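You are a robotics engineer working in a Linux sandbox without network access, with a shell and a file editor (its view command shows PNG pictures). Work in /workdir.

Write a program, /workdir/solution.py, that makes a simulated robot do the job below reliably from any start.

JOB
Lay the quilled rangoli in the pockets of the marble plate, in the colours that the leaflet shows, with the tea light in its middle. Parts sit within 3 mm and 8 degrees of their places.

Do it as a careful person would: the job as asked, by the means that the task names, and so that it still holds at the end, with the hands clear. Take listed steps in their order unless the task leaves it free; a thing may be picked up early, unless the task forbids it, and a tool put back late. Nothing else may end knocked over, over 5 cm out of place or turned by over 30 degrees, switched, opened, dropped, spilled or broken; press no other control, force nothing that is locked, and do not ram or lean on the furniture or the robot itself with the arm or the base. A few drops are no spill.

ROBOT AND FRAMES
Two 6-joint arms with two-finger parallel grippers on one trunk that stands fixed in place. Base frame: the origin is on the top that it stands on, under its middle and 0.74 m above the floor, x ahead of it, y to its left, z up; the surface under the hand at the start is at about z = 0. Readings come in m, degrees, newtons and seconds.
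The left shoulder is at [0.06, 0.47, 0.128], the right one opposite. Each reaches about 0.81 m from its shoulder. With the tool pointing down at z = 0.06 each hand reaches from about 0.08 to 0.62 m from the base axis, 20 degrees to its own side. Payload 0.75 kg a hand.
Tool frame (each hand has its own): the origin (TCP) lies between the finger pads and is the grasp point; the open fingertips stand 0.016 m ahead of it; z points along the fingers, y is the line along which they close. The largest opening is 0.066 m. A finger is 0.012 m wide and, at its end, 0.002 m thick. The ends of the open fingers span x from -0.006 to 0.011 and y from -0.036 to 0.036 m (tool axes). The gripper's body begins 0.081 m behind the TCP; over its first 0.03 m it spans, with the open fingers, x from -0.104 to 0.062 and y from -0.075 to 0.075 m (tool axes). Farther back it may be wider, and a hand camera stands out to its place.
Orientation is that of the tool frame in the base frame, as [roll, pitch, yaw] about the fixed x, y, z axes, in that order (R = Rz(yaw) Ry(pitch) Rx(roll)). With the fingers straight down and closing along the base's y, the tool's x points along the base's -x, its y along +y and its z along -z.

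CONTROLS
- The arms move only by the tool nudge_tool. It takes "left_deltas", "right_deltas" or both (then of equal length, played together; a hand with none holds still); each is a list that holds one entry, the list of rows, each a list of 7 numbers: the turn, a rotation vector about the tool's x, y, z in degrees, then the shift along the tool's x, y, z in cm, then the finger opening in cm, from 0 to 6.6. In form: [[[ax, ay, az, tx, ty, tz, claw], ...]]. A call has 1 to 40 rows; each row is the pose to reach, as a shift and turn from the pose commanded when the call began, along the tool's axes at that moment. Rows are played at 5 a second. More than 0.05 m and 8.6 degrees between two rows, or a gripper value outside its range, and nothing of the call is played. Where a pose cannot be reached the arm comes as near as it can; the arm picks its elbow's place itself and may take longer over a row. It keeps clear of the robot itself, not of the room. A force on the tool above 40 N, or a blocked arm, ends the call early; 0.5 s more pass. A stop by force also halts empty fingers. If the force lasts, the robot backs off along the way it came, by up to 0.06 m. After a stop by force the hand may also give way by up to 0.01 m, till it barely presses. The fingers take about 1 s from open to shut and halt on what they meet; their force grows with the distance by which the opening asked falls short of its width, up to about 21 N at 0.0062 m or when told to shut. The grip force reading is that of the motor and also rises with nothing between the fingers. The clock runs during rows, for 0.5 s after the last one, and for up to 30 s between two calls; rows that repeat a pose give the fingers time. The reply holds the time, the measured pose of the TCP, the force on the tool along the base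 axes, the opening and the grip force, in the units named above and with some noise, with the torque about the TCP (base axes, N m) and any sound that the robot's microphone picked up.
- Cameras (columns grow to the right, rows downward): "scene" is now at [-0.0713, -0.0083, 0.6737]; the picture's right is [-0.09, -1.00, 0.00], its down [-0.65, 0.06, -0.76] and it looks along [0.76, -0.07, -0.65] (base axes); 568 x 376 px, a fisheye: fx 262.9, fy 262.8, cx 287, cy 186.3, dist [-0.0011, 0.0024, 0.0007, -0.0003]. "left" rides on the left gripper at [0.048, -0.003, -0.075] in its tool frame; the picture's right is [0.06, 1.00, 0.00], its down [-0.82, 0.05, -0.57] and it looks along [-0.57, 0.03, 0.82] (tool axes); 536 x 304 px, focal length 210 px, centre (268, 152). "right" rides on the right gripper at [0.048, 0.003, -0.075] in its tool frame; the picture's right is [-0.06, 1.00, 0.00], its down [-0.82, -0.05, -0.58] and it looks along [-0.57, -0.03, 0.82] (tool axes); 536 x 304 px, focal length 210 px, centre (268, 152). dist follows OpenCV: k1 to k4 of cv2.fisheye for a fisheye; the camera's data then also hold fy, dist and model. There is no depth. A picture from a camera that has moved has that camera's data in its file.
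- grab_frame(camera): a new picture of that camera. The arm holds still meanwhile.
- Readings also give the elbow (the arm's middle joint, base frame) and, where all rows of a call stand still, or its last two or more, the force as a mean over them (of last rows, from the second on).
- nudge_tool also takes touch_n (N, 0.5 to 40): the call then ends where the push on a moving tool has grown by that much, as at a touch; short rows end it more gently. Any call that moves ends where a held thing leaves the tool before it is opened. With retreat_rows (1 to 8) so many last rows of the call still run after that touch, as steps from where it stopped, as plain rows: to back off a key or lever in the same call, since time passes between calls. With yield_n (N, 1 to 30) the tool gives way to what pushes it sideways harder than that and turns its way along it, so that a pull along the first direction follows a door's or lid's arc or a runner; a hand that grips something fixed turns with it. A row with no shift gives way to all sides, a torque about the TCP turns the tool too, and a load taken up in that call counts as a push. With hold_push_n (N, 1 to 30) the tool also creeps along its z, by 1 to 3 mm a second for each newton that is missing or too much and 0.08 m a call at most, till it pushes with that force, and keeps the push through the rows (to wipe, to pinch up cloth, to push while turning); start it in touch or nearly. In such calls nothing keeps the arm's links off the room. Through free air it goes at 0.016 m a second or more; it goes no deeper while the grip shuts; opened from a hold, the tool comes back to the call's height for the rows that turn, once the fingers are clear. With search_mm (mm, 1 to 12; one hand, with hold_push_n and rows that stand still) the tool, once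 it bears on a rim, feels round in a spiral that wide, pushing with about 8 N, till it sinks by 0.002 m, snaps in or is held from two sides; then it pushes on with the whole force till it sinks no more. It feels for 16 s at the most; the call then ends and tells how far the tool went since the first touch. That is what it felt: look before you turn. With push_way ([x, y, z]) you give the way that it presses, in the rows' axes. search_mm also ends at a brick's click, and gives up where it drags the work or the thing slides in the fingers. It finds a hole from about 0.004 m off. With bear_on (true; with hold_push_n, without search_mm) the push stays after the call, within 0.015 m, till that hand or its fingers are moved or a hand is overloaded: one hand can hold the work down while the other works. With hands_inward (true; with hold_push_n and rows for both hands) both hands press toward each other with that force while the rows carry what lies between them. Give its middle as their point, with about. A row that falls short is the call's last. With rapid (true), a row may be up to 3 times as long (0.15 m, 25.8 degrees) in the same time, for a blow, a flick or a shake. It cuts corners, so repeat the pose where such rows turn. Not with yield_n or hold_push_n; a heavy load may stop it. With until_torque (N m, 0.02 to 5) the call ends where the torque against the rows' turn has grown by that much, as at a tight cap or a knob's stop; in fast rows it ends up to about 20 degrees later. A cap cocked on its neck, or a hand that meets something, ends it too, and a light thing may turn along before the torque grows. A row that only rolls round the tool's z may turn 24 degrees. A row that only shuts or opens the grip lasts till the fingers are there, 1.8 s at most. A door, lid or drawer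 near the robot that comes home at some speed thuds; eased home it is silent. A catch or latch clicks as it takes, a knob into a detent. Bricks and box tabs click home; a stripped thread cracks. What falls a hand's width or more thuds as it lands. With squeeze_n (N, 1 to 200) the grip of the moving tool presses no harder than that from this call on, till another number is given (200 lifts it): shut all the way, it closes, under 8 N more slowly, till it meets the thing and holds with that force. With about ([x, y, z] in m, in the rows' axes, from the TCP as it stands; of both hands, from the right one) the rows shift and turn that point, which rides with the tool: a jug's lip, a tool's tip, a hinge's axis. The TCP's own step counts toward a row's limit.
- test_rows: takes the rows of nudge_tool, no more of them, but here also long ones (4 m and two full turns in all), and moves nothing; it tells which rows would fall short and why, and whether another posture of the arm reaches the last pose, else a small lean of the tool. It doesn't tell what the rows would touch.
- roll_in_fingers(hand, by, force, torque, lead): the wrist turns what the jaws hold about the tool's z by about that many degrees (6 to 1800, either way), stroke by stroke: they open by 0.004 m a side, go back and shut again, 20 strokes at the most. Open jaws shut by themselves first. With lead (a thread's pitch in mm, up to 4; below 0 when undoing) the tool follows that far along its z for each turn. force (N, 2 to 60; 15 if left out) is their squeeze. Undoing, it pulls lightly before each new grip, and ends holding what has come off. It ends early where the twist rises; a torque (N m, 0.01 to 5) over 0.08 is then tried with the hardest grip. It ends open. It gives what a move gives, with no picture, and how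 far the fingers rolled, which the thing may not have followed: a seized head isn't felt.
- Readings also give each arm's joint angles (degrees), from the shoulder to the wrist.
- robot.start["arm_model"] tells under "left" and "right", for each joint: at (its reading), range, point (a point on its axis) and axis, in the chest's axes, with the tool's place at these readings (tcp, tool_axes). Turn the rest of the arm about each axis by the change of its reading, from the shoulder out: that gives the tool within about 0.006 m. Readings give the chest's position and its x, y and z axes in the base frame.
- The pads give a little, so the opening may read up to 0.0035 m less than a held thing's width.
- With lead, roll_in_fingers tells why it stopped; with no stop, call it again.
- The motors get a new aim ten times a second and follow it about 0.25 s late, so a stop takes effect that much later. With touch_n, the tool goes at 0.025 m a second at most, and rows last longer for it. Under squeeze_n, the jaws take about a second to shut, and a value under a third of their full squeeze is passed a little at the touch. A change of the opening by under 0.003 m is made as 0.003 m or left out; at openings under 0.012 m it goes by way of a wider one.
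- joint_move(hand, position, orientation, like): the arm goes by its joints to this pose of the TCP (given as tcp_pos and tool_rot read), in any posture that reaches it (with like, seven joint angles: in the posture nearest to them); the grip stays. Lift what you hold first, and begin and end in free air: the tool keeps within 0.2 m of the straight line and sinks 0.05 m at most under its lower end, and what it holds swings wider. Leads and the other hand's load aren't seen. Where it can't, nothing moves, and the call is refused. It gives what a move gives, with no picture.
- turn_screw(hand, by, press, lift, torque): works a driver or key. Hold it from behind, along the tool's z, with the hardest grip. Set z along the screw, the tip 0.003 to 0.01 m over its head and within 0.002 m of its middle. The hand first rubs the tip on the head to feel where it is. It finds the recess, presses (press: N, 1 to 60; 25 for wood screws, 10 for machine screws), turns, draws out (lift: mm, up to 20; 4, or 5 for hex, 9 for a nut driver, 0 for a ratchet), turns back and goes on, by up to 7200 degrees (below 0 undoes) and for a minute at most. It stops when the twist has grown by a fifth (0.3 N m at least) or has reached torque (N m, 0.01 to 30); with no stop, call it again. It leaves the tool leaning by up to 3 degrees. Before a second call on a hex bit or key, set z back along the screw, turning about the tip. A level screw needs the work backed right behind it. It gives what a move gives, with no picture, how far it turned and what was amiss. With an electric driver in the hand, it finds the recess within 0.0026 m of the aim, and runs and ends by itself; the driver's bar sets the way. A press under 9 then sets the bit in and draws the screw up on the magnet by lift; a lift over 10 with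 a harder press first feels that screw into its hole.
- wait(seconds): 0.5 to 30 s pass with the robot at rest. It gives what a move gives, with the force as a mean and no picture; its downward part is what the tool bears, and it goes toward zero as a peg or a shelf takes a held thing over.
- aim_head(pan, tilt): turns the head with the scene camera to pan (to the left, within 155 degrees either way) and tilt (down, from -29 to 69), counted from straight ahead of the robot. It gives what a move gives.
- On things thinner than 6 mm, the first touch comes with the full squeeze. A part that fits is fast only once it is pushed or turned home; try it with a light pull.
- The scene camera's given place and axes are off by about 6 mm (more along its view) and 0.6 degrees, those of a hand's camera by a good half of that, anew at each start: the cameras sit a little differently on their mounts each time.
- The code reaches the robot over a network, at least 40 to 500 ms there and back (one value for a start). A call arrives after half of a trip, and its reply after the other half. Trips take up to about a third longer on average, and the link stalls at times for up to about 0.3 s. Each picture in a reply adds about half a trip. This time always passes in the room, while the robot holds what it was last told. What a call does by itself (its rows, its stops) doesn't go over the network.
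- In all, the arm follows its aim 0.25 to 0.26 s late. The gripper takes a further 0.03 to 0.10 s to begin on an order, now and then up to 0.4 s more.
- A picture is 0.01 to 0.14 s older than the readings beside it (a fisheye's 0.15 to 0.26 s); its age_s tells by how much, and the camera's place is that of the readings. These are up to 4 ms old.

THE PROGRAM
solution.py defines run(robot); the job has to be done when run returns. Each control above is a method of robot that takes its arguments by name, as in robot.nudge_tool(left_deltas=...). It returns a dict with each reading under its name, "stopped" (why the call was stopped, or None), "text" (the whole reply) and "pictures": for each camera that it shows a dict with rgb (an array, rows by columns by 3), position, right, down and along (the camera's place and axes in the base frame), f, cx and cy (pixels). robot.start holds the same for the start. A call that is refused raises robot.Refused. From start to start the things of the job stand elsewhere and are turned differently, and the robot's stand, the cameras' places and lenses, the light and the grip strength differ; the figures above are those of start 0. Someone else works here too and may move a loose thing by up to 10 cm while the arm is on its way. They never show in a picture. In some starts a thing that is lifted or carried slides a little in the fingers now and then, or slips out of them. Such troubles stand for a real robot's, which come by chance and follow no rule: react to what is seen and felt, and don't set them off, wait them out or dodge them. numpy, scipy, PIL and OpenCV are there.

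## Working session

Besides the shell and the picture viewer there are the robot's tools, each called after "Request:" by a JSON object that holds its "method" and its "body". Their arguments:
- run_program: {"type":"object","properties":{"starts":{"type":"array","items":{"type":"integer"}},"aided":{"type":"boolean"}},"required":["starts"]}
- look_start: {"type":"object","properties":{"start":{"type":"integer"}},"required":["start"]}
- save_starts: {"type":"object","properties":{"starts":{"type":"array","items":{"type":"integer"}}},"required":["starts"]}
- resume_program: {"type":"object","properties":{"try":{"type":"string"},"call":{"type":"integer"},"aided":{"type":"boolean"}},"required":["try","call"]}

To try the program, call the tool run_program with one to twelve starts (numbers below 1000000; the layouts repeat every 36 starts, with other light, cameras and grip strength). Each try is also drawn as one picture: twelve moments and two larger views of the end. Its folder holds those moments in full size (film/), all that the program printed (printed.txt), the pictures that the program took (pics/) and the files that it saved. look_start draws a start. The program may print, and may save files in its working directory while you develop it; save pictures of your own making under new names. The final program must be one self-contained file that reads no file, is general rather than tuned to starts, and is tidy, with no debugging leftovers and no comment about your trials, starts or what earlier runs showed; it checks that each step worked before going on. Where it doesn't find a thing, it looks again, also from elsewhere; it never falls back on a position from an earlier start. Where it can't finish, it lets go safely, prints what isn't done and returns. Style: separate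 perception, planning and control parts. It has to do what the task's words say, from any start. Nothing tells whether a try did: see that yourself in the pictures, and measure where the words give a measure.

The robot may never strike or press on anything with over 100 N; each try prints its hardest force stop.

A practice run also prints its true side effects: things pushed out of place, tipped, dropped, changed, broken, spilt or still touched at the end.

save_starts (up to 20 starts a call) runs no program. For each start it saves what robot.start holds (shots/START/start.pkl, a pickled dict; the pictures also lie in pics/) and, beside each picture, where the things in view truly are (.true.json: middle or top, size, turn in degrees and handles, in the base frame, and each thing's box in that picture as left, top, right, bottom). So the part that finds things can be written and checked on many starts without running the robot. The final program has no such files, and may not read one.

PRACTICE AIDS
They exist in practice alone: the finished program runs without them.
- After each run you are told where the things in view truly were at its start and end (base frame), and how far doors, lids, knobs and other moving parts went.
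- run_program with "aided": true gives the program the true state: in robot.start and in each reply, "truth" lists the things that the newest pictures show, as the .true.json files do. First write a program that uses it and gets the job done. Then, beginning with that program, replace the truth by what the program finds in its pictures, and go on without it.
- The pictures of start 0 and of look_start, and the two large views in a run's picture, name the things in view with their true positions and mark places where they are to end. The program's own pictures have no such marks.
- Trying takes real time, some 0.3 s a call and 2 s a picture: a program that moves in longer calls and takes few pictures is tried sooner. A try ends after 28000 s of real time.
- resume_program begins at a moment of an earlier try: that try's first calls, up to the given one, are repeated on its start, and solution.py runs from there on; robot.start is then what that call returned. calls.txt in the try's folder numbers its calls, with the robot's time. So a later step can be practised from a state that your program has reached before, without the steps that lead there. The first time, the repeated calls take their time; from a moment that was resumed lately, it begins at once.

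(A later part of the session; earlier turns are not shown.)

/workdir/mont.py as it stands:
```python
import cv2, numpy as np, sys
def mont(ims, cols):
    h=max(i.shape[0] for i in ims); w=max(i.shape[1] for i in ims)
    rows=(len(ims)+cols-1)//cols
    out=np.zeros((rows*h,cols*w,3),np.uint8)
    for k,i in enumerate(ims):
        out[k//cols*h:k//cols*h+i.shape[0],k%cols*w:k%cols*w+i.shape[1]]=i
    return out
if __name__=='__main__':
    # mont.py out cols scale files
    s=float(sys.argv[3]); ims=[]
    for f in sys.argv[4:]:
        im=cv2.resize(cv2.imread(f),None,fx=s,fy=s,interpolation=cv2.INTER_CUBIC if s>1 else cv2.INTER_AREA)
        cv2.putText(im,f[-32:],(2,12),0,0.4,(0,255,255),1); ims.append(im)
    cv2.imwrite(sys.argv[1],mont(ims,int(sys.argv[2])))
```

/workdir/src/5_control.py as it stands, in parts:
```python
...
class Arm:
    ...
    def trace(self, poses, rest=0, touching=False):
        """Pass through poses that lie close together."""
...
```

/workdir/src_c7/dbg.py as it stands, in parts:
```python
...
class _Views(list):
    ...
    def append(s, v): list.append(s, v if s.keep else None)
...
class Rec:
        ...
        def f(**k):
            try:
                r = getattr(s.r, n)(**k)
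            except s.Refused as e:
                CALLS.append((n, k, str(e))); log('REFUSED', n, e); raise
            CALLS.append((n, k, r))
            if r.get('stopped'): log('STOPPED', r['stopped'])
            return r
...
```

View /workdir/v/a.png

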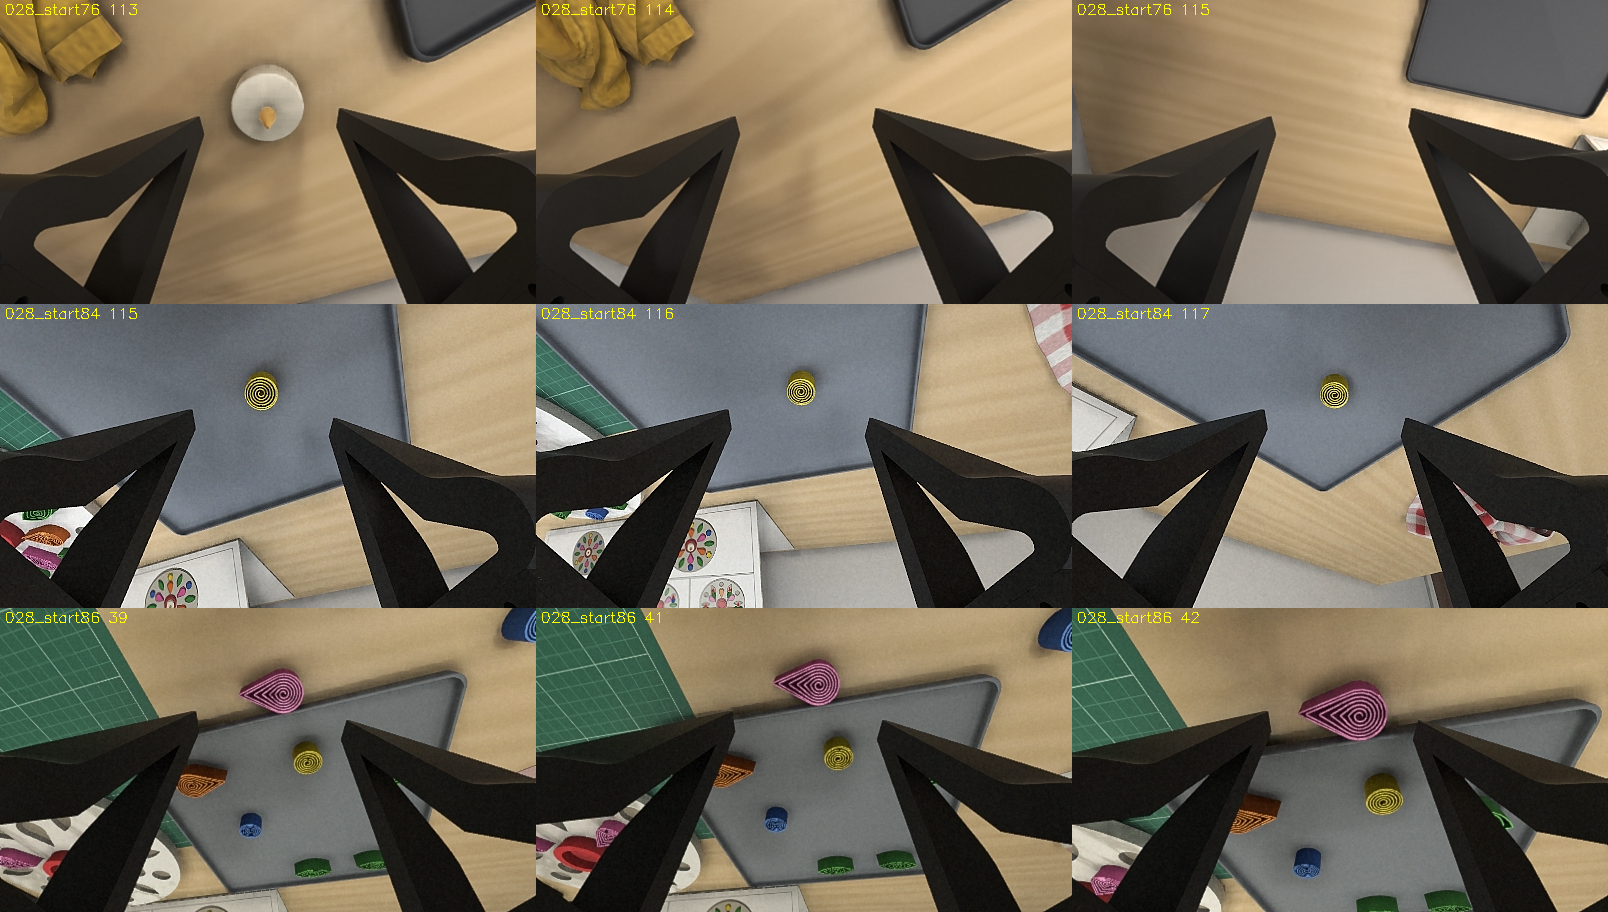

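```bash
cd /workdir && grep -n "REVIEW" runs/028_start76/trace.txt | cut -c1-260; python3 - <<'EOF'
import glob,cv2,re
from mont import mont
F=sorted(glob.glob('runs/028_start76/pics/*.png'),key=lambda f:int(f.split('/')[-1].split('_')[0]))[3:]
print(len(F))
r=[int(x) for x in re.findall(r'\|v(\d+)\] REVIEW',open('runs/028_start76/trace.txt').read())]
ims=[]
for v in (135,169,r[0]-1,r[0]):
    im=cv2.imread(F[v]); im=cv2.resize(im[:200,100:440],None,fx=2.2,fy=2.2,interpolation=cv2.INTER_CUBIC); cv2.putText(im,f'{v}',(4,14),0,.5,(0,255,255),1); ims.append(im)
cv2.imwrite('v/a.png',mont(ims,2))
EOF
```

```text
795:[1183|v406] REVIEW [[1.0, 0.9, 1.0, 0.9, 0.8, 0.8, 0.8, 0.8, 0.8, nan, nan, 0.9, 0.7, nan, nan, nan, 0.7, 0.9, 0.9], [1.0, 0.9, 1.0, 0.9, 0.9, 0.8, 0.8, 0.8, nan, 0.9, nan, 0.8, 0.8, 0.8, 1.0, 0.8, nan, nan, nan]]
865:[1325|v475] REVIEW [[1.0, 0.9, 1.0, 0.9, 0.8, 0.8, 0.8, 0.8, 0.8, nan, nan, 0.8, 0.7, nan, nan, nan, 0.7, 0.9, 0.8], [1.0, 0.9, 1.0, 0.9, 0.9, 0.8, 0.7, 0.9, 0.9, 0.9, 1.0, 0.8, 0.8, 0.9, 1.0, 0.8, nan, nan, nan]]
1206:[2007|v808] REVIEW [[0.9, 0.9, 0.9, 0.9, 0.8, 0.8, 0.8, 0.7, 0.8, nan, nan, 0.9, 0.7, nan, nan, nan, 0.6, 0.9, 0.8], [1.0, 0.9, 1.0, 0.9, 0.9, 0.8, 0.8, 0.8, 0.8, 0.9, 1.0, 0.8, 0.8, 0.8, 0.9, 0.8, nan, nan, nan]]
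809
```

View /workdir/v/a.png

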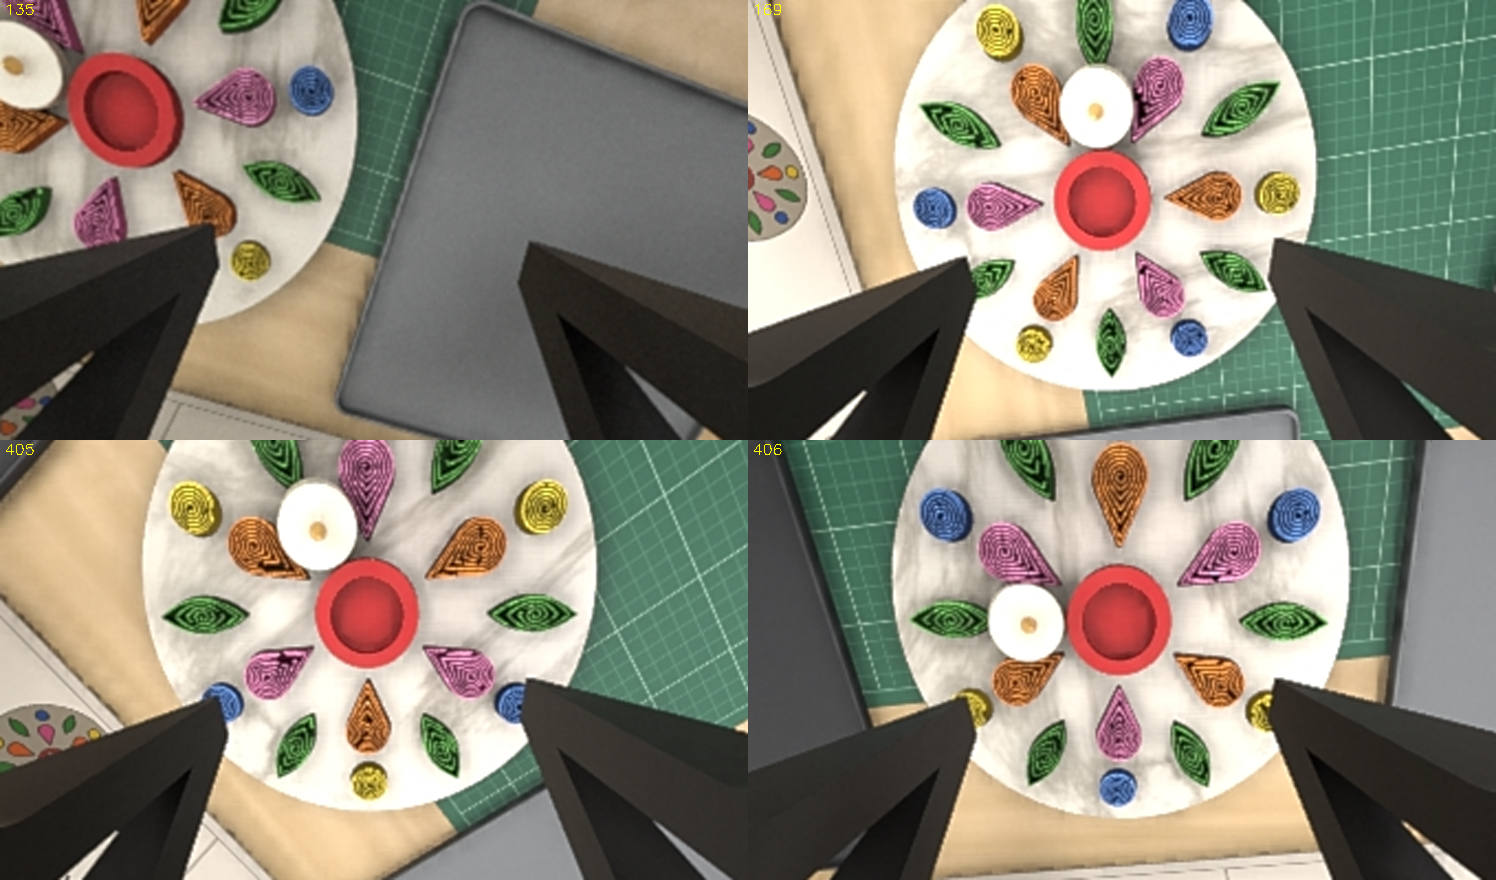

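```bash
cd /workdir && cat src/exp5.py build.py; ls runs | tail -30 | tr '\n' ' '; sed -n '570,580p' runs/028_start76/calls.txt | cut -c1-200; df -h . | tail -1; du -sh runs
```

```text
_place, _study = Job.place, Bench.study
_rng = np.random.default_rng(int(1e6 * 0.37))
_dropped = set()
DROP = {0: 'way', 1: 'rim', 2: 'plate', 7: 'rim', 8: 'rim', 9: 'plate', 13: 'rim', 14: 'plate'}
STEPS[:] = [STEPS[0], STEPS[1][:2], STEPS[3][:3], STEPS[4][:2]]


class Enough(BaseException): pass


_do = Job.do
def do(self):
    try: _do(self)
    except Enough: pass
Job.do = do
_tr = Job.transfer
def tr(self, *a):
    if len(CALLS) > 800: raise Enough
    return _tr(self, *a)
Job.transfer = tr
Bench.review = lambda self: (_ for _ in ()).throw(Enough())


def place(self, arm, pocket):
    n = POCKETS.index(pocket)
    key = (pocket.kind, sum(p.kind == pocket.kind for p in self.bench.filled))
    n = [p.kind for p in POCKETS].index(pocket.kind) + key[1]
    if n in DROP and key not in _dropped:
        _dropped.add(key)
        rng = np.random.default_rng([n, int(abs(self.bench.plate[0, 3]) * 1e4)])
        c, now = self.bench.plate[:2, 3], (arm.pose @ self.load.held)[:2, 3]
        way = (now - c) / norm(now - c)
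        r = {'rim': PLATE_RADIUS + rng.uniform(-2, 9) * MM, 'plate': rng.uniform(0.03, 0.11), 'way': rng.uniform(0.13, norm(now - c))}[DROP[n]]
        goal = level(*(c + r * way - now)) @ arm.pose
        self.bench.travel(arm, self.planner.within_reach(arm.hand, goal), STILL)
        log('DROP', DROP[n], (arm.pose @ self.load.held)[:3, 3] * 1000)
        arm.set_claw(arm.opening + 6 * MM)
        arm.set_claw(0)
        raise Interrupted('dropped on purpose')
    return _place(self, arm, pocket)


def study(self, part):
    r = _study(self, part)
    c = [c for c in CALLS if c[0] == 'grab_frame'][-1]
    for t in c[2].get('truth', []):
        if 'plate' not in t['name'] and norm(np.array(t['centre'][:2]) - part.pose[:2, 3]) < 0.025:
            mid = None if r is None else apply(r.pose, [-0.0085 * ('petal' in part.kind), 0, 0.0075]) * 1000
            log('TRUE', t['name'][14:], np.array(t['centre']) * 1000, t['tilt'], 'mid', mid)
    return r


Job.place, Bench.study = place, study
import sys,re
# build.py [extra] : development build;  build.py final : the clean program
parts=['1_model','2_perception','3_arm','4_planning','5_control','6_job']
src=''.join(open(f'/workdir/src/{n}.py').read() for n in parts)
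if sys.argv[1:]==['final']:
    src=''.join(l for l in src.splitlines(True) if not l.rstrip().endswith('#D'))
else:
    src+=''.join(open(f'/workdir/src/{n}.py').read() for n in sys.argv[1:]+['dbg'])
open('/workdir/solution.py','w').write(src); compile(src,'solution.py','exec')
024_start53 024_start54 024_start55 025_start56 025_start58 025_start60 025_start61 025_start62 025_start63 025_start64 025_start65 025_start67 025_start70 026_start49 026_start56 026_start60 026_start65 027_start22 028_start71 028_start72 028_start73 028_start74 028_start76 028_start77 028_start78 028_start79 028_start80 028_start81 028_start84 028_start86 570 965.6 s grab_frame
571 967.1 s nudge_tool
572 968.5 s nudge_tool
573 969.8 s nudge_tool
574 971.4 s nudge_tool
575 973.0 s nudge_tool
576 979.0 s nudge_tool
577 979.8 s joint_move
578 985.1 s nudge_tool
579 987.1 s nudge_tool
580 988.5 s nudge_tool
/dev/vda        252G   12G   70G  15% /
8.8G	runs
```

```bash
cd /workdir; wc -l src/*.py; cat src/1_model.py
```

```text
   170 src/1_model.py
   538 src/2_perception.py
   133 src/3_arm.py
   297 src/4_planning.py
   162 src/5_control.py
   748 src/6_job.py
    49 src/dbg.py
    18 src/exp1.py
    31 src/exp2.py
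    25 src/exp3.py
    26 src/exp4.py
    54 src/exp5.py
    40 src/exp6.py
  2291 total
"""Lay the quilled rangoli in the marble plate and set the tea light in its middle.

Sections: geometry, the things, perception, the arm's model, planning, control, the job.
Lengths are in metres and angles in radians; a pose is a 4 x 4 matrix in the base frame.
"""
from collections import namedtuple
from itertools import permutations, product

import cv2
import numpy as np
from numpy.linalg import inv, norm
from scipy.optimize import least_squares

MM = 0.001
DEG = np.pi / 180


# ------------------------------------------------------------------------------ geometry

def frame(position=(0, 0, 0), turn=(0, 0, 0)):
    """The pose with this position and rotation vector."""
    pose = np.eye(4)
    pose[:3, :3] = cv2.Rodrigues(np.array(turn, float))[0]
    pose[:3, 3] = position
    return pose


def level(x=0.0, y=0.0, z=0.0, yaw=0.0):
    return frame((x, y, z), (0, 0, yaw))


def twist(pose):
    """Position and rotation vector of a pose, as six numbers."""
    return np.r_[pose[:3, 3], cv2.Rodrigues(np.ascontiguousarray(pose[:3, :3]))[0].ravel()]


def apply(pose, points):
    return np.asarray(points) @ pose[:3, :3].T + pose[:3, 3]


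def yaw_of(pose):
    return np.arctan2(pose[1, 0], pose[0, 0])


def tilt_of(pose):
    return np.arccos(np.clip(pose[2, 2], -1, 1))


def wrap(angle, period=2 * np.pi):
    return (angle + period / 2) % period - period / 2


def apart(pose, other):
    """Distance between two poses as seen from above."""
    return norm(pose[:2, 3] - other[:2, 3])


def spread(across, up, tilt, yaw):
    """Covariance of a pose along its own axes, from standard deviations."""
    return np.diag(np.square([across, across, up, tilt, tilt, yaw]))


Outline = namedtuple("Outline", "points normals")


def outline(points, normals):
    return Outline(*(np.c_[a, np.zeros(len(a))] for a in (points, normals)))


def circle(radius, count):
    angles = (np.arange(count) + 0.5) * 2 * np.pi / count
    normals = np.c_[np.cos(angles), np.sin(angles)]
    return outline(radius * normals, normals)


def teardrop(radius, tip, count):
    """A round end about the origin, with straight sides that meet at x = -tip."""
    end, side = np.pi - np.arccos(radius / tip), count // 4
    angles = np.linspace(-end, end, count - 2 * side)
    normals = np.c_[np.cos(angles), np.sin(angles)]
    line = np.linspace(radius * normals[-1], [-tip, 0], side + 2)[1:-1]
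    return outline(np.vstack([radius * normals, line, line[::-1] * [1, -1]]),
                   np.vstack([normals, [normals[-1]] * side, [normals[0]] * side]))


def lens(half_length, half_width, count):
    radius = (half_length ** 2 + half_width ** 2) / (2 * half_width)
    end = np.arcsin(half_length / radius)
    angles = np.linspace(-end, end, count // 2 + 2)[1:-1]
    normals = np.c_[-np.sin(angles), np.cos(angles)]
    points = radius * normals - [0, radius - half_width]
    return outline(np.vstack([points, -points]), np.vstack([normals, -normals]))


# ---------------------------------------------------------------------------- the things

# A part's frame lies in its underside, where it is gripped, with x along its length.
# `period` is the turn after which it looks the same (0: round), `grip` the pads' height on it.
Shape = namedtuple("Shape", "outline height period grip")
PETAL = Shape(teardrop(13.5 * MM, 30.5 * MM, 96), 15 * MM, 2 * np.pi, 10.5 * MM)
LEAF = Shape(lens(23 * MM, 9.4 * MM, 88), 15 * MM, np.pi, 10.5 * MM)
COIL = Shape(circle(11.5 * MM, 64), 15 * MM, 0, 10.5 * MM)
HOLDER = Shape(circle(28 * MM, 120), 17 * MM, 0, 11.5 * MM)
LIGHT = Shape(circle(19 * MM, 90), 18 * MM, 0, 13.5 * MM)
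FLAME = np.vstack([circle(4 * MM, 12).points + [0, 0, 22 * MM], [0, 0, 18 * MM], [0, 0, 36 * MM]])

# `hue` is a range in degrees, `saturation` the least that the colour has.
Kind = namedtuple("Kind", "shape hue saturation")
KINDS = {
    "holder": Kind(HOLDER, (347, 372), 0.45),
    "pink petal": Kind(PETAL, (295, 347), 0.25),
    "orange petal": Kind(PETAL, (10, 34), 0.52),
    "green leaf": Kind(LEAF, (75, 132), 0.28),
    "blue coil": Kind(COIL, (200, 240), 0.36),
    "yellow coil": Kind(COIL, (42, 68), 0.5),
    "tea light": Kind(LIGHT, None, None),
}

PLATE_RADIUS = 125 * MM
PLATE_TOP = 14 * MM
POCKET_DEPTH = 5 * MM
RECESS_RADIUS, RECESS_DEPTH = 19.6 * MM, 8 * MM
TRAY_FLOOR, TRAY_RIM = 4 * MM, 12 * MM
LEAFLET_WIDTH, LEAFLET_HEIGHT, LEAFLET_LEAN = 0.42, 0.28, 21 * DEG


class Pocket:
    """A place of the design. The plate's frame lies in its top, x through a pink petal."""

    def __init__(self, kind, edge, radius=0.0, angle=0.0, depth=POCKET_DEPTH, top=0.0):
        self.kind, self.edge, self.depth = kind, edge, depth
        self.mouth = level(z=top, yaw=angle * DEG) @ level(radius)
        self.seat = self.mouth @ level(z=-depth)


def leaflet_steps():
    """The pockets to fill, step by step in the leaflet's order."""
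    petal = teardrop(14.1 * MM, 32.9 * MM, 36), 67 * MM
    leaf = lens(23.85 * MM, 10 * MM, 32), 90 * MM
    coil = circle(12.1 * MM, 24), 101 * MM
    return [
        [Pocket("holder", circle(28.6 * MM, 48))],
        [Pocket("pink petal", *petal, angle) for angle in (0, 120, 240)],
        [Pocket("orange petal", *petal, angle) for angle in (60, 180, 300)],
        [Pocket("green leaf", *leaf, angle) for angle in range(30, 360, 60)],
        [Pocket("blue coil", *coil, angle) for angle in (0, 120, 240)],
        [Pocket("yellow coil", *coil, angle) for angle in (60, 180, 300)],
        [Pocket("tea light", None, depth=RECESS_DEPTH, top=HOLDER.height - POCKET_DEPTH)],
    ]


STEPS = leaflet_steps()
POCKETS = [pocket for step in STEPS for pocket in step]
PLATE_RIM = circle(PLATE_RADIUS, 180)

# A loose part as seen: its pose, how well its outline matched (1 at best) and, once it has been
# seen from close by, the points around it where a finger cannot go down and the look of its top.
# It is `astray` if it may have fallen, and so may not lie flat.
Part = namedtuple("Part", "kind pose score crowd face astray", defaults=[None, None, False])
ASKEW, ON_ITS_SIDE = 11 * DEG, 58 * DEG


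def turned_like(pose, other, shape):
    """Of the poses in which a shape looks the same, the one that is turned most like another."""
    turn = yaw_of(inv(pose) @ other)
    return pose @ level(yaw=turn - (wrap(turn, shape.period) if shape.period else 0))


def on_plate(pose, plate):
    return apart(pose, plate) < PLATE_RADIUS
```

```bash
cd /workdir; sed -n 1,420p src/2_perception.py
```

```text
# ---------------------------------------------------------------------------- perception

def camera_pose(picture):
    """The camera's pose as the picture reports it."""
    u, _, v = np.linalg.svd(np.array([picture[k] for k in ("right", "down", "along")]).T)
    pose = frame(picture["position"])
    pose[:3, :3] = u @ v
    return pose


class View:
    """A picture, the pose that it was taken from, and the parts of it that are hidden."""

    def __init__(self, picture, pose, white=(1, 1, 1)):
        self.pose = pose
        self.focal = np.array([picture["f"], picture.get("fy", picture["f"])])
        self.centre = np.array([picture["cx"], picture["cy"]]) - 0.5
        self.dist = picture.get("dist")
        self.raw = np.asarray(picture["rgb"], np.float32) / 255
        self.hidden = np.zeros(self.raw.shape[:2], np.uint8)
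        self.balance(white)

    def balance(self, white):
        rgb = self.raw / np.array(white, np.float32)
        self.linear = rgb ** 2.2
        self.hsv = cv2.cvtColor(cv2.GaussianBlur(rgb, (0, 0), 0.8), cv2.COLOR_RGB2HSV)

    def project(self, points):
        local = apply(inv(self.pose), points)
        if self.dist is None:
            flat = local[..., :2] / np.maximum(local[..., 2:], 0.005)
        else:
            off_axis = np.maximum(norm(local[..., :2], axis=-1, keepdims=True), 1e-9)
            angle = np.arctan2(off_axis, local[..., 2:])
            bent = angle * np.polyval([*self.dist[::-1], 1], angle ** 2)
            flat = local[..., :2] / off_axis * bent
        return flat * self.focal + self.centre

    def sample(self, image, pixels, outside=0.0):
        return cv2.remap(image.astype(np.float32), pixels.astype(np.float32), None,
                         cv2.INTER_LINEAR, borderValue=(outside,) * 4)

    def visible(self, pixels):
        return self.sample(self.hidden, pixels.reshape(-1, pixels.shape[-2], 2), 1) == 0

    def hide(self, points, margin):
        """Mark what lies behind a convex body as hidden, with a margin in pixels."""
        hull = cv2.convexHull(self.project(points).round().astype(np.int32))
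        cv2.fillConvexPoly(self.hidden, hull, 1)
        cv2.polylines(self.hidden, [hull], True, 1, 2 * margin)

    def hide_part(self, kind, pose):
        self.hide(apply(pose, corners(KINDS[kind].shape)), 3)

    def hide_fingers(self, tool, opening):
        finger = np.array([[11, 0, 16], [-4, 0, 16], [-4, 0, -62], [19.5, 95, -34], [5, 95, -66]])
        for side in (1, -1):
            self.hide(apply(tool, (finger * MM + [0, opening / 2, 0]) * [1, side, 1]), 3)

    def colour(self, kind):
        """Mask of the pixels that have the colour of this kind of part."""
        hue, saturation, value = cv2.split(self.hsv)
        if kind == "tea light":
            around = cv2.dilate(value * (saturation < 0.25), np.ones((31, 31)))
            bright = value > np.maximum(0.72 * around, 0.6 * np.percentile(value, 95))
            mask = bright & (saturation < 0.22)
        else:
            low, high = KINDS[kind].hue
            mask = ((hue - low) % 360 < high - low) & (saturation > KINDS[kind].saturation)
            mask &= value > 0.1
        return cv2.morphologyEx(mask.astype(np.uint8), cv2.MORPH_CLOSE, np.ones((3, 3)))


class Chart:
    """A square patch of a level plane, on which a view is redrawn as seen from above."""

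    def __init__(self, view, middle, z, half, step):
        self.view, self.step = view, step
        ticks = np.arange(-round(half / step), round(half / step) + 1) * step
        x, y = np.meshgrid(middle[0] + ticks, middle[1] + ticks)
        self.points = np.dstack([x, y, np.full(x.shape, z)])
        self.pixels = view.project(self.points)
        self.seen = view.visible(self.pixels)

    def draw(self, image):
        return self.view.sample(image, self.pixels)

    def stencil(self, half, polygons):
        """A template of convex polygons, each given as (points, value)."""
        size = round(half / self.step)
        image = np.zeros((2 * size + 1,) * 2, np.float32)
        for points, value in polygons:
            hull = cv2.convexHull(((points[:, :2] / self.step + size) * 16).astype(np.int32))
            cv2.fillConvexPoly(image, hull, value, shift=4)
        return image

    def match(self, field, template, yaws):
        """Score and pose at which template(yaw) fits a field of +1 and -1 best."""
        field = (field * self.seen).astype(np.float32)
        found = []
        for yaw in yaws:
            image = template(yaw)
            scores = cv2.matchTemplate(field, image / abs(image).sum(), cv2.TM_CCORR)
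            _, score, _, (column, row) = cv2.minMaxLoc(scores)
            middle = len(image) // 2
            found.append((score, level(*self.points[row + middle, column + middle], yaw)))
        return max(found, key=lambda entry: entry[0])


def corners(shape):
    return np.vstack([shape.outline.points, shape.outline.points + [0, 0, shape.height]])


def find_edges(view, image, pixels, normals, reach):
    """Offset and strength of the steepest rise of the image along each normal."""
    steps = np.arange(-reach - 1.5, reach + 1.6, 0.5)
    profile = view.sample(image, pixels[:, None] + steps[:, None] * normals[:, None], np.nan)
    slope = np.nan_to_num(profile[:, 2:] - profile[:, :-2])
    peak, rows = np.argmax(slope[:, 1:-1], 1) + 1, np.arange(len(pixels))
    before, at, after = (slope[rows, peak + k] for k in (-1, 0, 1))
    fraction = 0.5 * (before - after) / np.minimum(before - 2 * at + after, -1e-9)
    return steps[peak + 1] + 0.5 * np.clip(fraction, -1, 1), at


# `information` is what the edges alone tell about the pose; `share` is the part of the visible
# edge points, `count` in all, that lay where the fit puts them; `swell` is how many pixels
# farther out than the outline they lay on the whole, as blur makes them do.
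Fit = namedtuple("Fit", "pose information count share swell")
EDGE_NOISE = 0.5           # pixels, with an allowance for errors that neighbours share


def fit_edges(view, image, edges, start, covariance, reaches, blur):
    """Refine a pose until the object's edges(pose) lie on rises of the image."""
    pose, swell, prior = start, 0.0, np.eye(7) / blur ** 2
    prior[:6, :6] = inv(covariance)
    for reach in reaches:
        points, normals = edges(pose)
        pixels = view.project(apply(pose, points))
        along = view.project(apply(pose, points + 1e-4 * np.cross([0, 0, 1], normals))) - pixels
        across = np.c_[along[:, 1], -along[:, 0]] / np.maximum(norm(along, axis=1), 1e-9)[:, None]
        outward = view.project(apply(pose, points + 1e-4 * normals)) - pixels
        across *= np.sign((outward * across).sum(1))[:, None]
        pixels += swell * across
        seen = view.visible(pixels + 2 * across)[0] & view.visible(pixels - 2 * across)[0]
        if seen.sum() < 10:
            return Fit(start, np.zeros((6, 6)), 0, 0.0, 0.0)
        points, pixels, across = points[seen], pixels[seen], across[seen]
        offsets, strength = find_edges(view, image, pixels, across, reach)
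        targets = pixels + offsets[:, None] * across
        strong = strength > max(0.15 * np.percentile(strength, 70), 1e-3)
        for _ in range(3):
            local = apply(inv(view.pose) @ pose, points)
            misses = ((targets - view.project(apply(pose, points))) * across).sum(1) - swell
            gradient = np.c_[across, -(across * local[:, :2]).sum(1) / local[:, 2]]
            gradient = gradient * view.focal[0] / local[:, 2:] @ (inv(view.pose) @ pose)[:3, :3]
            rows = np.c_[gradient, np.cross(points, gradient), np.ones(len(points))]
            weights = strong / (1 + (4 * misses / reach) ** 2) / EDGE_NOISE ** 2
            normal = rows.T @ (rows * weights[:, None]) + prior
            pull = rows.T @ (weights * misses) - prior @ np.r_[twist(inv(start) @ pose), swell]
            step = np.linalg.solve(normal, pull)
            pose, swell = pose @ frame(step[:3], step[3:6]), swell + step[6]
    good = strong & (abs(misses) < 0.9)
    view.dbg = getattr(view, 'dbg', []) + [(view.project(apply(pose, points)), targets, good)]  #D
    information = (normal - prior)[:6, :6] - np.outer(normal[6, :6], normal[6, :6]) / normal[6, 6]
    return Fit(pose, information, int(good.sum()), good.mean(), swell)


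def match_plate(view, near, span):
    """Rough pose of the plate within `span` of a point, up to sixths of a turn, and its score."""
    half = PLATE_RADIUS + 12 * MM
    chart = Chart(view, near, PLATE_TOP, span + half, 3 * MM)
    grey = cv2.GaussianBlur(view.raw.min(2), (0, 0), 0.7)
    drawn = chart.draw(grey)
    marble = np.maximum(cv2.dilate(drawn, np.ones((15, 15))), 0.75 * np.percentile(grey, 98))

    def template(yaw):
        holes = [(apply(level(yaw=yaw) @ pocket.mouth, pocket.edge.points), -1.5)
                 for pocket in POCKETS if pocket.edge]
        discs = [(PLATE_RIM.points * 1.08, -1), (PLATE_RIM.points, 0.6)]
        return cv2.GaussianBlur(chart.stencil(half, discs + holes), (0, 0), 1)

    field = np.clip((drawn / marble - 0.76) / 0.08, -1, 1)
    return chart.match(field, template, np.arange(-14, 46, 2) * DEG)


def fit_plate(view, start, covariance, filled, reaches):
    """Exact pose of the plate from its rim and its empty pockets."""
    empty = [pocket for pocket in POCKETS if pocket.edge and pocket not in filled]
    points = np.vstack([PLATE_RIM.points] + [apply(p.mouth, p.edge.points) for p in empty])
    normals = np.vstack([-PLATE_RIM.normals] + [p.edge.normals @ p.mouth[:3, :3].T for p in empty])
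    return fit_edges(view, view.linear.min(2), lambda pose: (points, normals),
                     start, covariance, reaches, 0.2)


def marble_shades(view, plate):
    """Samples of the colours in which a view shows the plate's top."""
    chart = Chart(view, plate[:2, 3], PLATE_TOP, 0.085, 3 * MM)
    return chart.draw(view.raw)[chart.seen]


def white_of(shades):
    """The marble's white, scaled to a green of 1, from bright shades that are not overexposed."""
    bright = shades.min(1) >= 0.75 * np.percentile(shades.min(1), 80)
    shades = shades[bright & (shades.max(1) < 0.96)]
    if len(shades) < 20:
        return np.ones(3)
    shades = shades[shades.min(1) >= np.median(shades.min(1))]
    return np.median(shades / shades[:, 1:2], axis=0)


def match_part(view, kind, mask, near, span):
    """The best match of a part's silhouette with a colour mask, within `span` of a point."""
    shape = KINDS[kind].shape
    eye = view.pose[:3, 3] - near
    half = norm(shape.outline.points, axis=1).max() + shape.height * norm(eye[:2]) / eye[2] + 0.01
    chart = Chart(view, near, near[2], span + half, 1.25 * MM)

    def shadow(points):
        return eye + (points - eye) * eye[2] / (eye[2] - points[:, 2:])

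    def template(yaw):
        inside = chart.stencil(half, [(shadow(apply(level(yaw=yaw), corners(shape))), 1)])
        ring = cv2.dilate(inside, cv2.getStructuringElement(cv2.MORPH_ELLIPSE, (7, 7))) - inside
        if shape is LIGHT:
            top = shape.outline.points + [0, 0, shape.height]
            inside = chart.stencil(half, [(shadow(top), 1), (shadow(FLAME), 0)])
        return inside / inside.sum() - 0.6 * ring / ring.sum()

    yaws = np.arange(0, max(shape.period, DEG), 9 * DEG)
    drawn = chart.draw(mask)
    if shape is not LIGHT:
        drawn = cv2.morphologyEx(drawn, cv2.MORPH_CLOSE, np.ones((3, 3)))
    score, pose = chart.match(2 * drawn - 1, template, yaws)
    if shape is LIGHT and not flame_seen(view, pose):
        score = 0.0
    return Part(kind, pose, score)


def flame_seen(view, pose):
    pixel = view.project(apply(pose, [[[0, 0, 22 * MM]]]))
    hue, saturation, _ = view.sample(view.hsv, pixel)[0, 0]
    return 15 < hue < 55 and saturation > 0.25


def find_parts(view, kind, z=2 * MM):
    """Everything on the table that looks like a part of this kind."""
    shape, mask = KINDS[kind].shape, view.colour(kind)
    chart = Chart(view, view.pose[:2, 3], z + shape.height / 2, 1.5 * view.pose[2, 3], 2 * MM)
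    blobs = (chart.draw(mask) > 0.5) & chart.seen
    _, _, stats, middles = cv2.connectedComponentsWithStats(blobs.astype(np.uint8))
    footprint = cv2.contourArea(shape.outline.points[:, :2].astype(np.float32)) / chart.step ** 2
    parts = []
    for (_, _, width, height, area), middle in zip(stats[1:], middles[1:]):
        if 0.4 * footprint < area < 6 * footprint:
            near = np.r_[chart.points[round(middle[1]), round(middle[0]), :2], z]
            parts.append(match_part(view, kind, mask, near, max(width, height) * chart.step / 2))
    return [part for part in parts if part.score > 0.35]


def part_contrast(view, kind, pose):
    """An image that rises across the part's outline, however the part itself is shaded."""
    body = np.zeros(view.hidden.shape, np.uint8)
    pixels = view.project(apply(pose, corners(KINDS[kind].shape)))
    cv2.fillConvexPoly(body, cv2.convexHull(pixels.astype(np.int32)), 1)
    own = view.hsv[(body & view.colour(kind)) > 0]
    if len(own) < 30:
        return np.zeros(body.shape, np.float32)
    hue, saturation, _ = cv2.split(view.hsv)
    own_hue = KINDS[kind].hue[0] + np.median((own[:, 0] - KINDS[kind].hue[0]) % 360)
    likeness = saturation * np.clip(1.2 - abs(wrap(hue - own_hue, 360)) / 30, 0, 1)
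    likeness = cv2.morphologyEx(likeness.astype(np.float32), cv2.MORPH_CLOSE, np.ones((3, 3)))
    return -cv2.GaussianBlur(np.minimum(likeness, np.percentile(own[:, 1], 25)), (0, 0), 0.7)


def fit_part(view, kind, start, covariance, reaches=(6, 4, 2.5, 2, 2), sunk=0.0):
    """Exact pose of a part from its silhouette; `sunk` is how deep it stands in a pocket."""
    shape = KINDS[kind].shape
    points, normals = shape.outline
    if shape is not LIGHT:
        image = part_contrast(view, kind, start)
    elif start[2, 3] > PLATE_TOP + 2 * MM:       # white against the red holder
        image = np.minimum(view.hsv[..., 1], 0.55)
    else:                                        # on a grey tray only its top stands out
        image, sunk = -view.linear.min(2), shape.height

    def silhouette(pose):
        facing = ((apply(inv(pose), view.pose[:3, 3]) - points) * normals).sum(1) > 0
        return points + np.where(facing, sunk, shape.height)[:, None] * [0, 0, 1], normals

    return fit_edges(view, image, silhouette, start, covariance, reaches, 1.2)


def fit_top(view, kind, start, covariance):
    """Pose of the holder or the tea light, tilt included, from the circles of its plain top."""
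    shape = KINDS[kind].shape
    points, normals = shape.outline
    top = points + [0, 0, shape.height]
    rgb = view.linear ** (1 / 2.2)
    pixels = view.project(apply(start, top - 4 * MM * normals))
    own = np.median(view.sample(rgb, pixels[None])[0][view.visible(pixels)[0]], axis=0)
    unlike = np.minimum(norm(rgb - own, axis=2) / norm(own), 0.25)
    if shape is HOLDER:
        top = np.vstack([top, RECESS_RADIUS * normals + [0, 0, shape.height]])
        normals = np.vstack([normals, -normals])
    return fit_edges(view, cv2.GaussianBlur(unlike, (0, 0), 0.6), lambda pose: (top, normals),
                     start, covariance, (6, 4, 3, 2, 2), 0.8)


def grain(view):
    """The fine pattern of a picture, at an even contrast."""
    value = view.raw.max(2)
    fine = cv2.GaussianBlur(value, (0, 0), 0.6) - cv2.GaussianBlur(value, (0, 0), 1.8)
    return fine / np.sqrt(cv2.GaussianBlur(fine ** 2, (0, 0), 3) + 0.004 ** 2)


# The spiral on a quilled part's top: points in the part's frame, and the grain at them.
Face = namedtuple("Face", "points shades")


def face_of(view, kind, pose):
    shape = KINDS[kind].shape
    if shape is HOLDER or shape is LIGHT:
        return None
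    edge, normals = shape.outline
    x, y = np.meshgrid(*[np.arange(-32, 32, 0.5) * MM] * 2)
    points = np.c_[x.ravel(), y.ravel(), np.full(x.size, shape.height)]
    points = points[((edge * normals).sum(1) - points @ normals.T).min(1) > 0.8 * MM]
    pixels = view.project(apply(pose, points))
    seen = view.visible(pixels)[0]
    return Face(points[seen], view.sample(grain(view), pixels[None, seen])[0])


def fit_face(view, face, start, covariance):
    """A part's pose, tilt included, from the pattern on its top, and how well that matched."""
    image = grain(view)
    hidden = cv2.dilate(view.hidden, np.ones((5, 5)))
    seen = view.sample(hidden, view.project(apply(start, face.points))[None], 1)[0] == 0
    if seen.sum() < 200:
        return start, 0.0
    points, wanted = face.points[seen], face.shades[seen]
    middle, prior = frame(points.mean(0)), inv(covariance)

    def pixels(step):
        return view.project(apply(start @ middle @ frame(step[:3], step[3:]) @ inv(middle), points))

    def likeness(shades, wanted):
        return shades @ wanted / (norm(shades, axis=-1) * norm(wanted) + 1e-9)

    def shifted(step):
        shifts = np.mgrid[-10:11, -10:11].reshape(2, -1).T
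        scores = likeness(view.sample(image, pixels(step)[::3] + shifts[:, None]), wanted[::3])
        slopes = [(pixels(step + unit) - pixels(step)).mean(0) for unit in np.eye(6)[:2] * MM]
        return scores.max(), step + np.r_[shifts[scores.argmax()] @ inv(slopes) * MM, [0] * 4]

    def refined(step):
        units = np.r_[[0.1 * MM] * 3, [0.3 * DEG] * 3]
        for _ in range(12):
            steps = step + np.vstack([0 * units, np.diag(units), np.diag(-units)])
            shades = view.sample(image, np.array([pixels(near) for near in steps]))
            slopes = (shades[1:7] - shades[7:]) / (2 * units[:, None])
            normal, pull = 0.02 * slopes @ slopes.T, 0.03 * slopes @ (wanted - shades[0])
            step = step + np.linalg.solve(normal + prior, pull - prior @ step)
        return likeness(shades[0], wanted), step

    tilts = np.array([0, 0.5, -0.5, 1, -1]) * covariance[3, 3] ** 0.5
    guesses = sorted((shifted(np.array([0, 0, 0, a, b, 0])) for a in tilts for b in tilts),
                     key=lambda guess: -guess[0])
    score, step = max((refined(step) for _, step in guesses[:4]), key=lambda fit: fit[0])
    return start @ middle @ frame(step[:3], step[3:]) @ inv(middle), score


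ANY_TILT = spread(4 * MM, 3 * MM, 14 * DEG, 5 * DEG)
SAME_TILT = spread(2 * MM, 0.2 * MM, 0.3 * DEG, 4 * DEG)


def locate(view, part, start, covariance):
    """A part's pose from its top, by which its tilt shows; None if it is not near `start`."""
    if part.face is None:
        fit = fit_top(view, part.kind, start, covariance)
        log('  top', fit.count, fit.share, twist(inv(start) @ fit.pose) * U)  #D
        return fit.pose if fit.share > 0.55 else None
    pose, score = fit_face(view, part.face, start, covariance)
    log('  face', score, twist(inv(start) @ pose) * U)  #D
    return pose if score > 0.38 else None


def top_shift(shape, expected, found):
    """The pose of a part's top relative to where it was expected."""
    top = level(z=shape.height)
    return inv(expected @ top) @ found @ top


def sits_in(pocket, seat, pose):
    """Whether a part is down in its pocket, and not caught on the pocket's edge."""
    shape = KINDS[pocket.kind].shape
    miss = top_shift(shape, turned_like(seat, pose, shape), pose)
    log('CHECK', pocket.kind, twist(miss) * U, 'tilt', tilt_of(miss) / DEG)  #D
    tilt_if_caught = pocket.depth / np.ptp(shape.outline.points[:, 0])
    return (tilt_of(miss) < 0.56 * tilt_if_caught and abs(yaw_of(miss)) < 3 * DEG
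            and norm(miss[:2, 3]) < 2.5 * MM and miss[2, 3] < 2.6 * MM)


BEARINGS = circle(1, 32).normals[:, :2]


def blob_extent(view, kind, near):
    """How far the patch of a part's colour next to a point reaches in each of the bearings,
    and whether it may go on out of sight there; None if there is no such patch."""
    labels = cv2.connectedComponents(view.colour(kind) & (view.hidden == 0), connectivity=4)[1]
    pixels = Chart(view, near, near[2], 22 * MM, MM).pixels.astype(np.float32)
    around = cv2.remap(labels.astype(np.float32), pixels, None, cv2.INTER_NEAREST)
    counts = np.bincount(around.astype(int).ravel(), minlength=2)[1:]
    if counts.max() < 80:
        return None
    patch = np.argwhere(labels == counts.argmax() + 1)[:, ::-1]
    outermost = patch[(patch @ BEARINGS.T).argmax(0)]
    return (outermost * BEARINGS).sum(1), ~view.visible(outermost + 2.5 * BEARINGS)[0]
```

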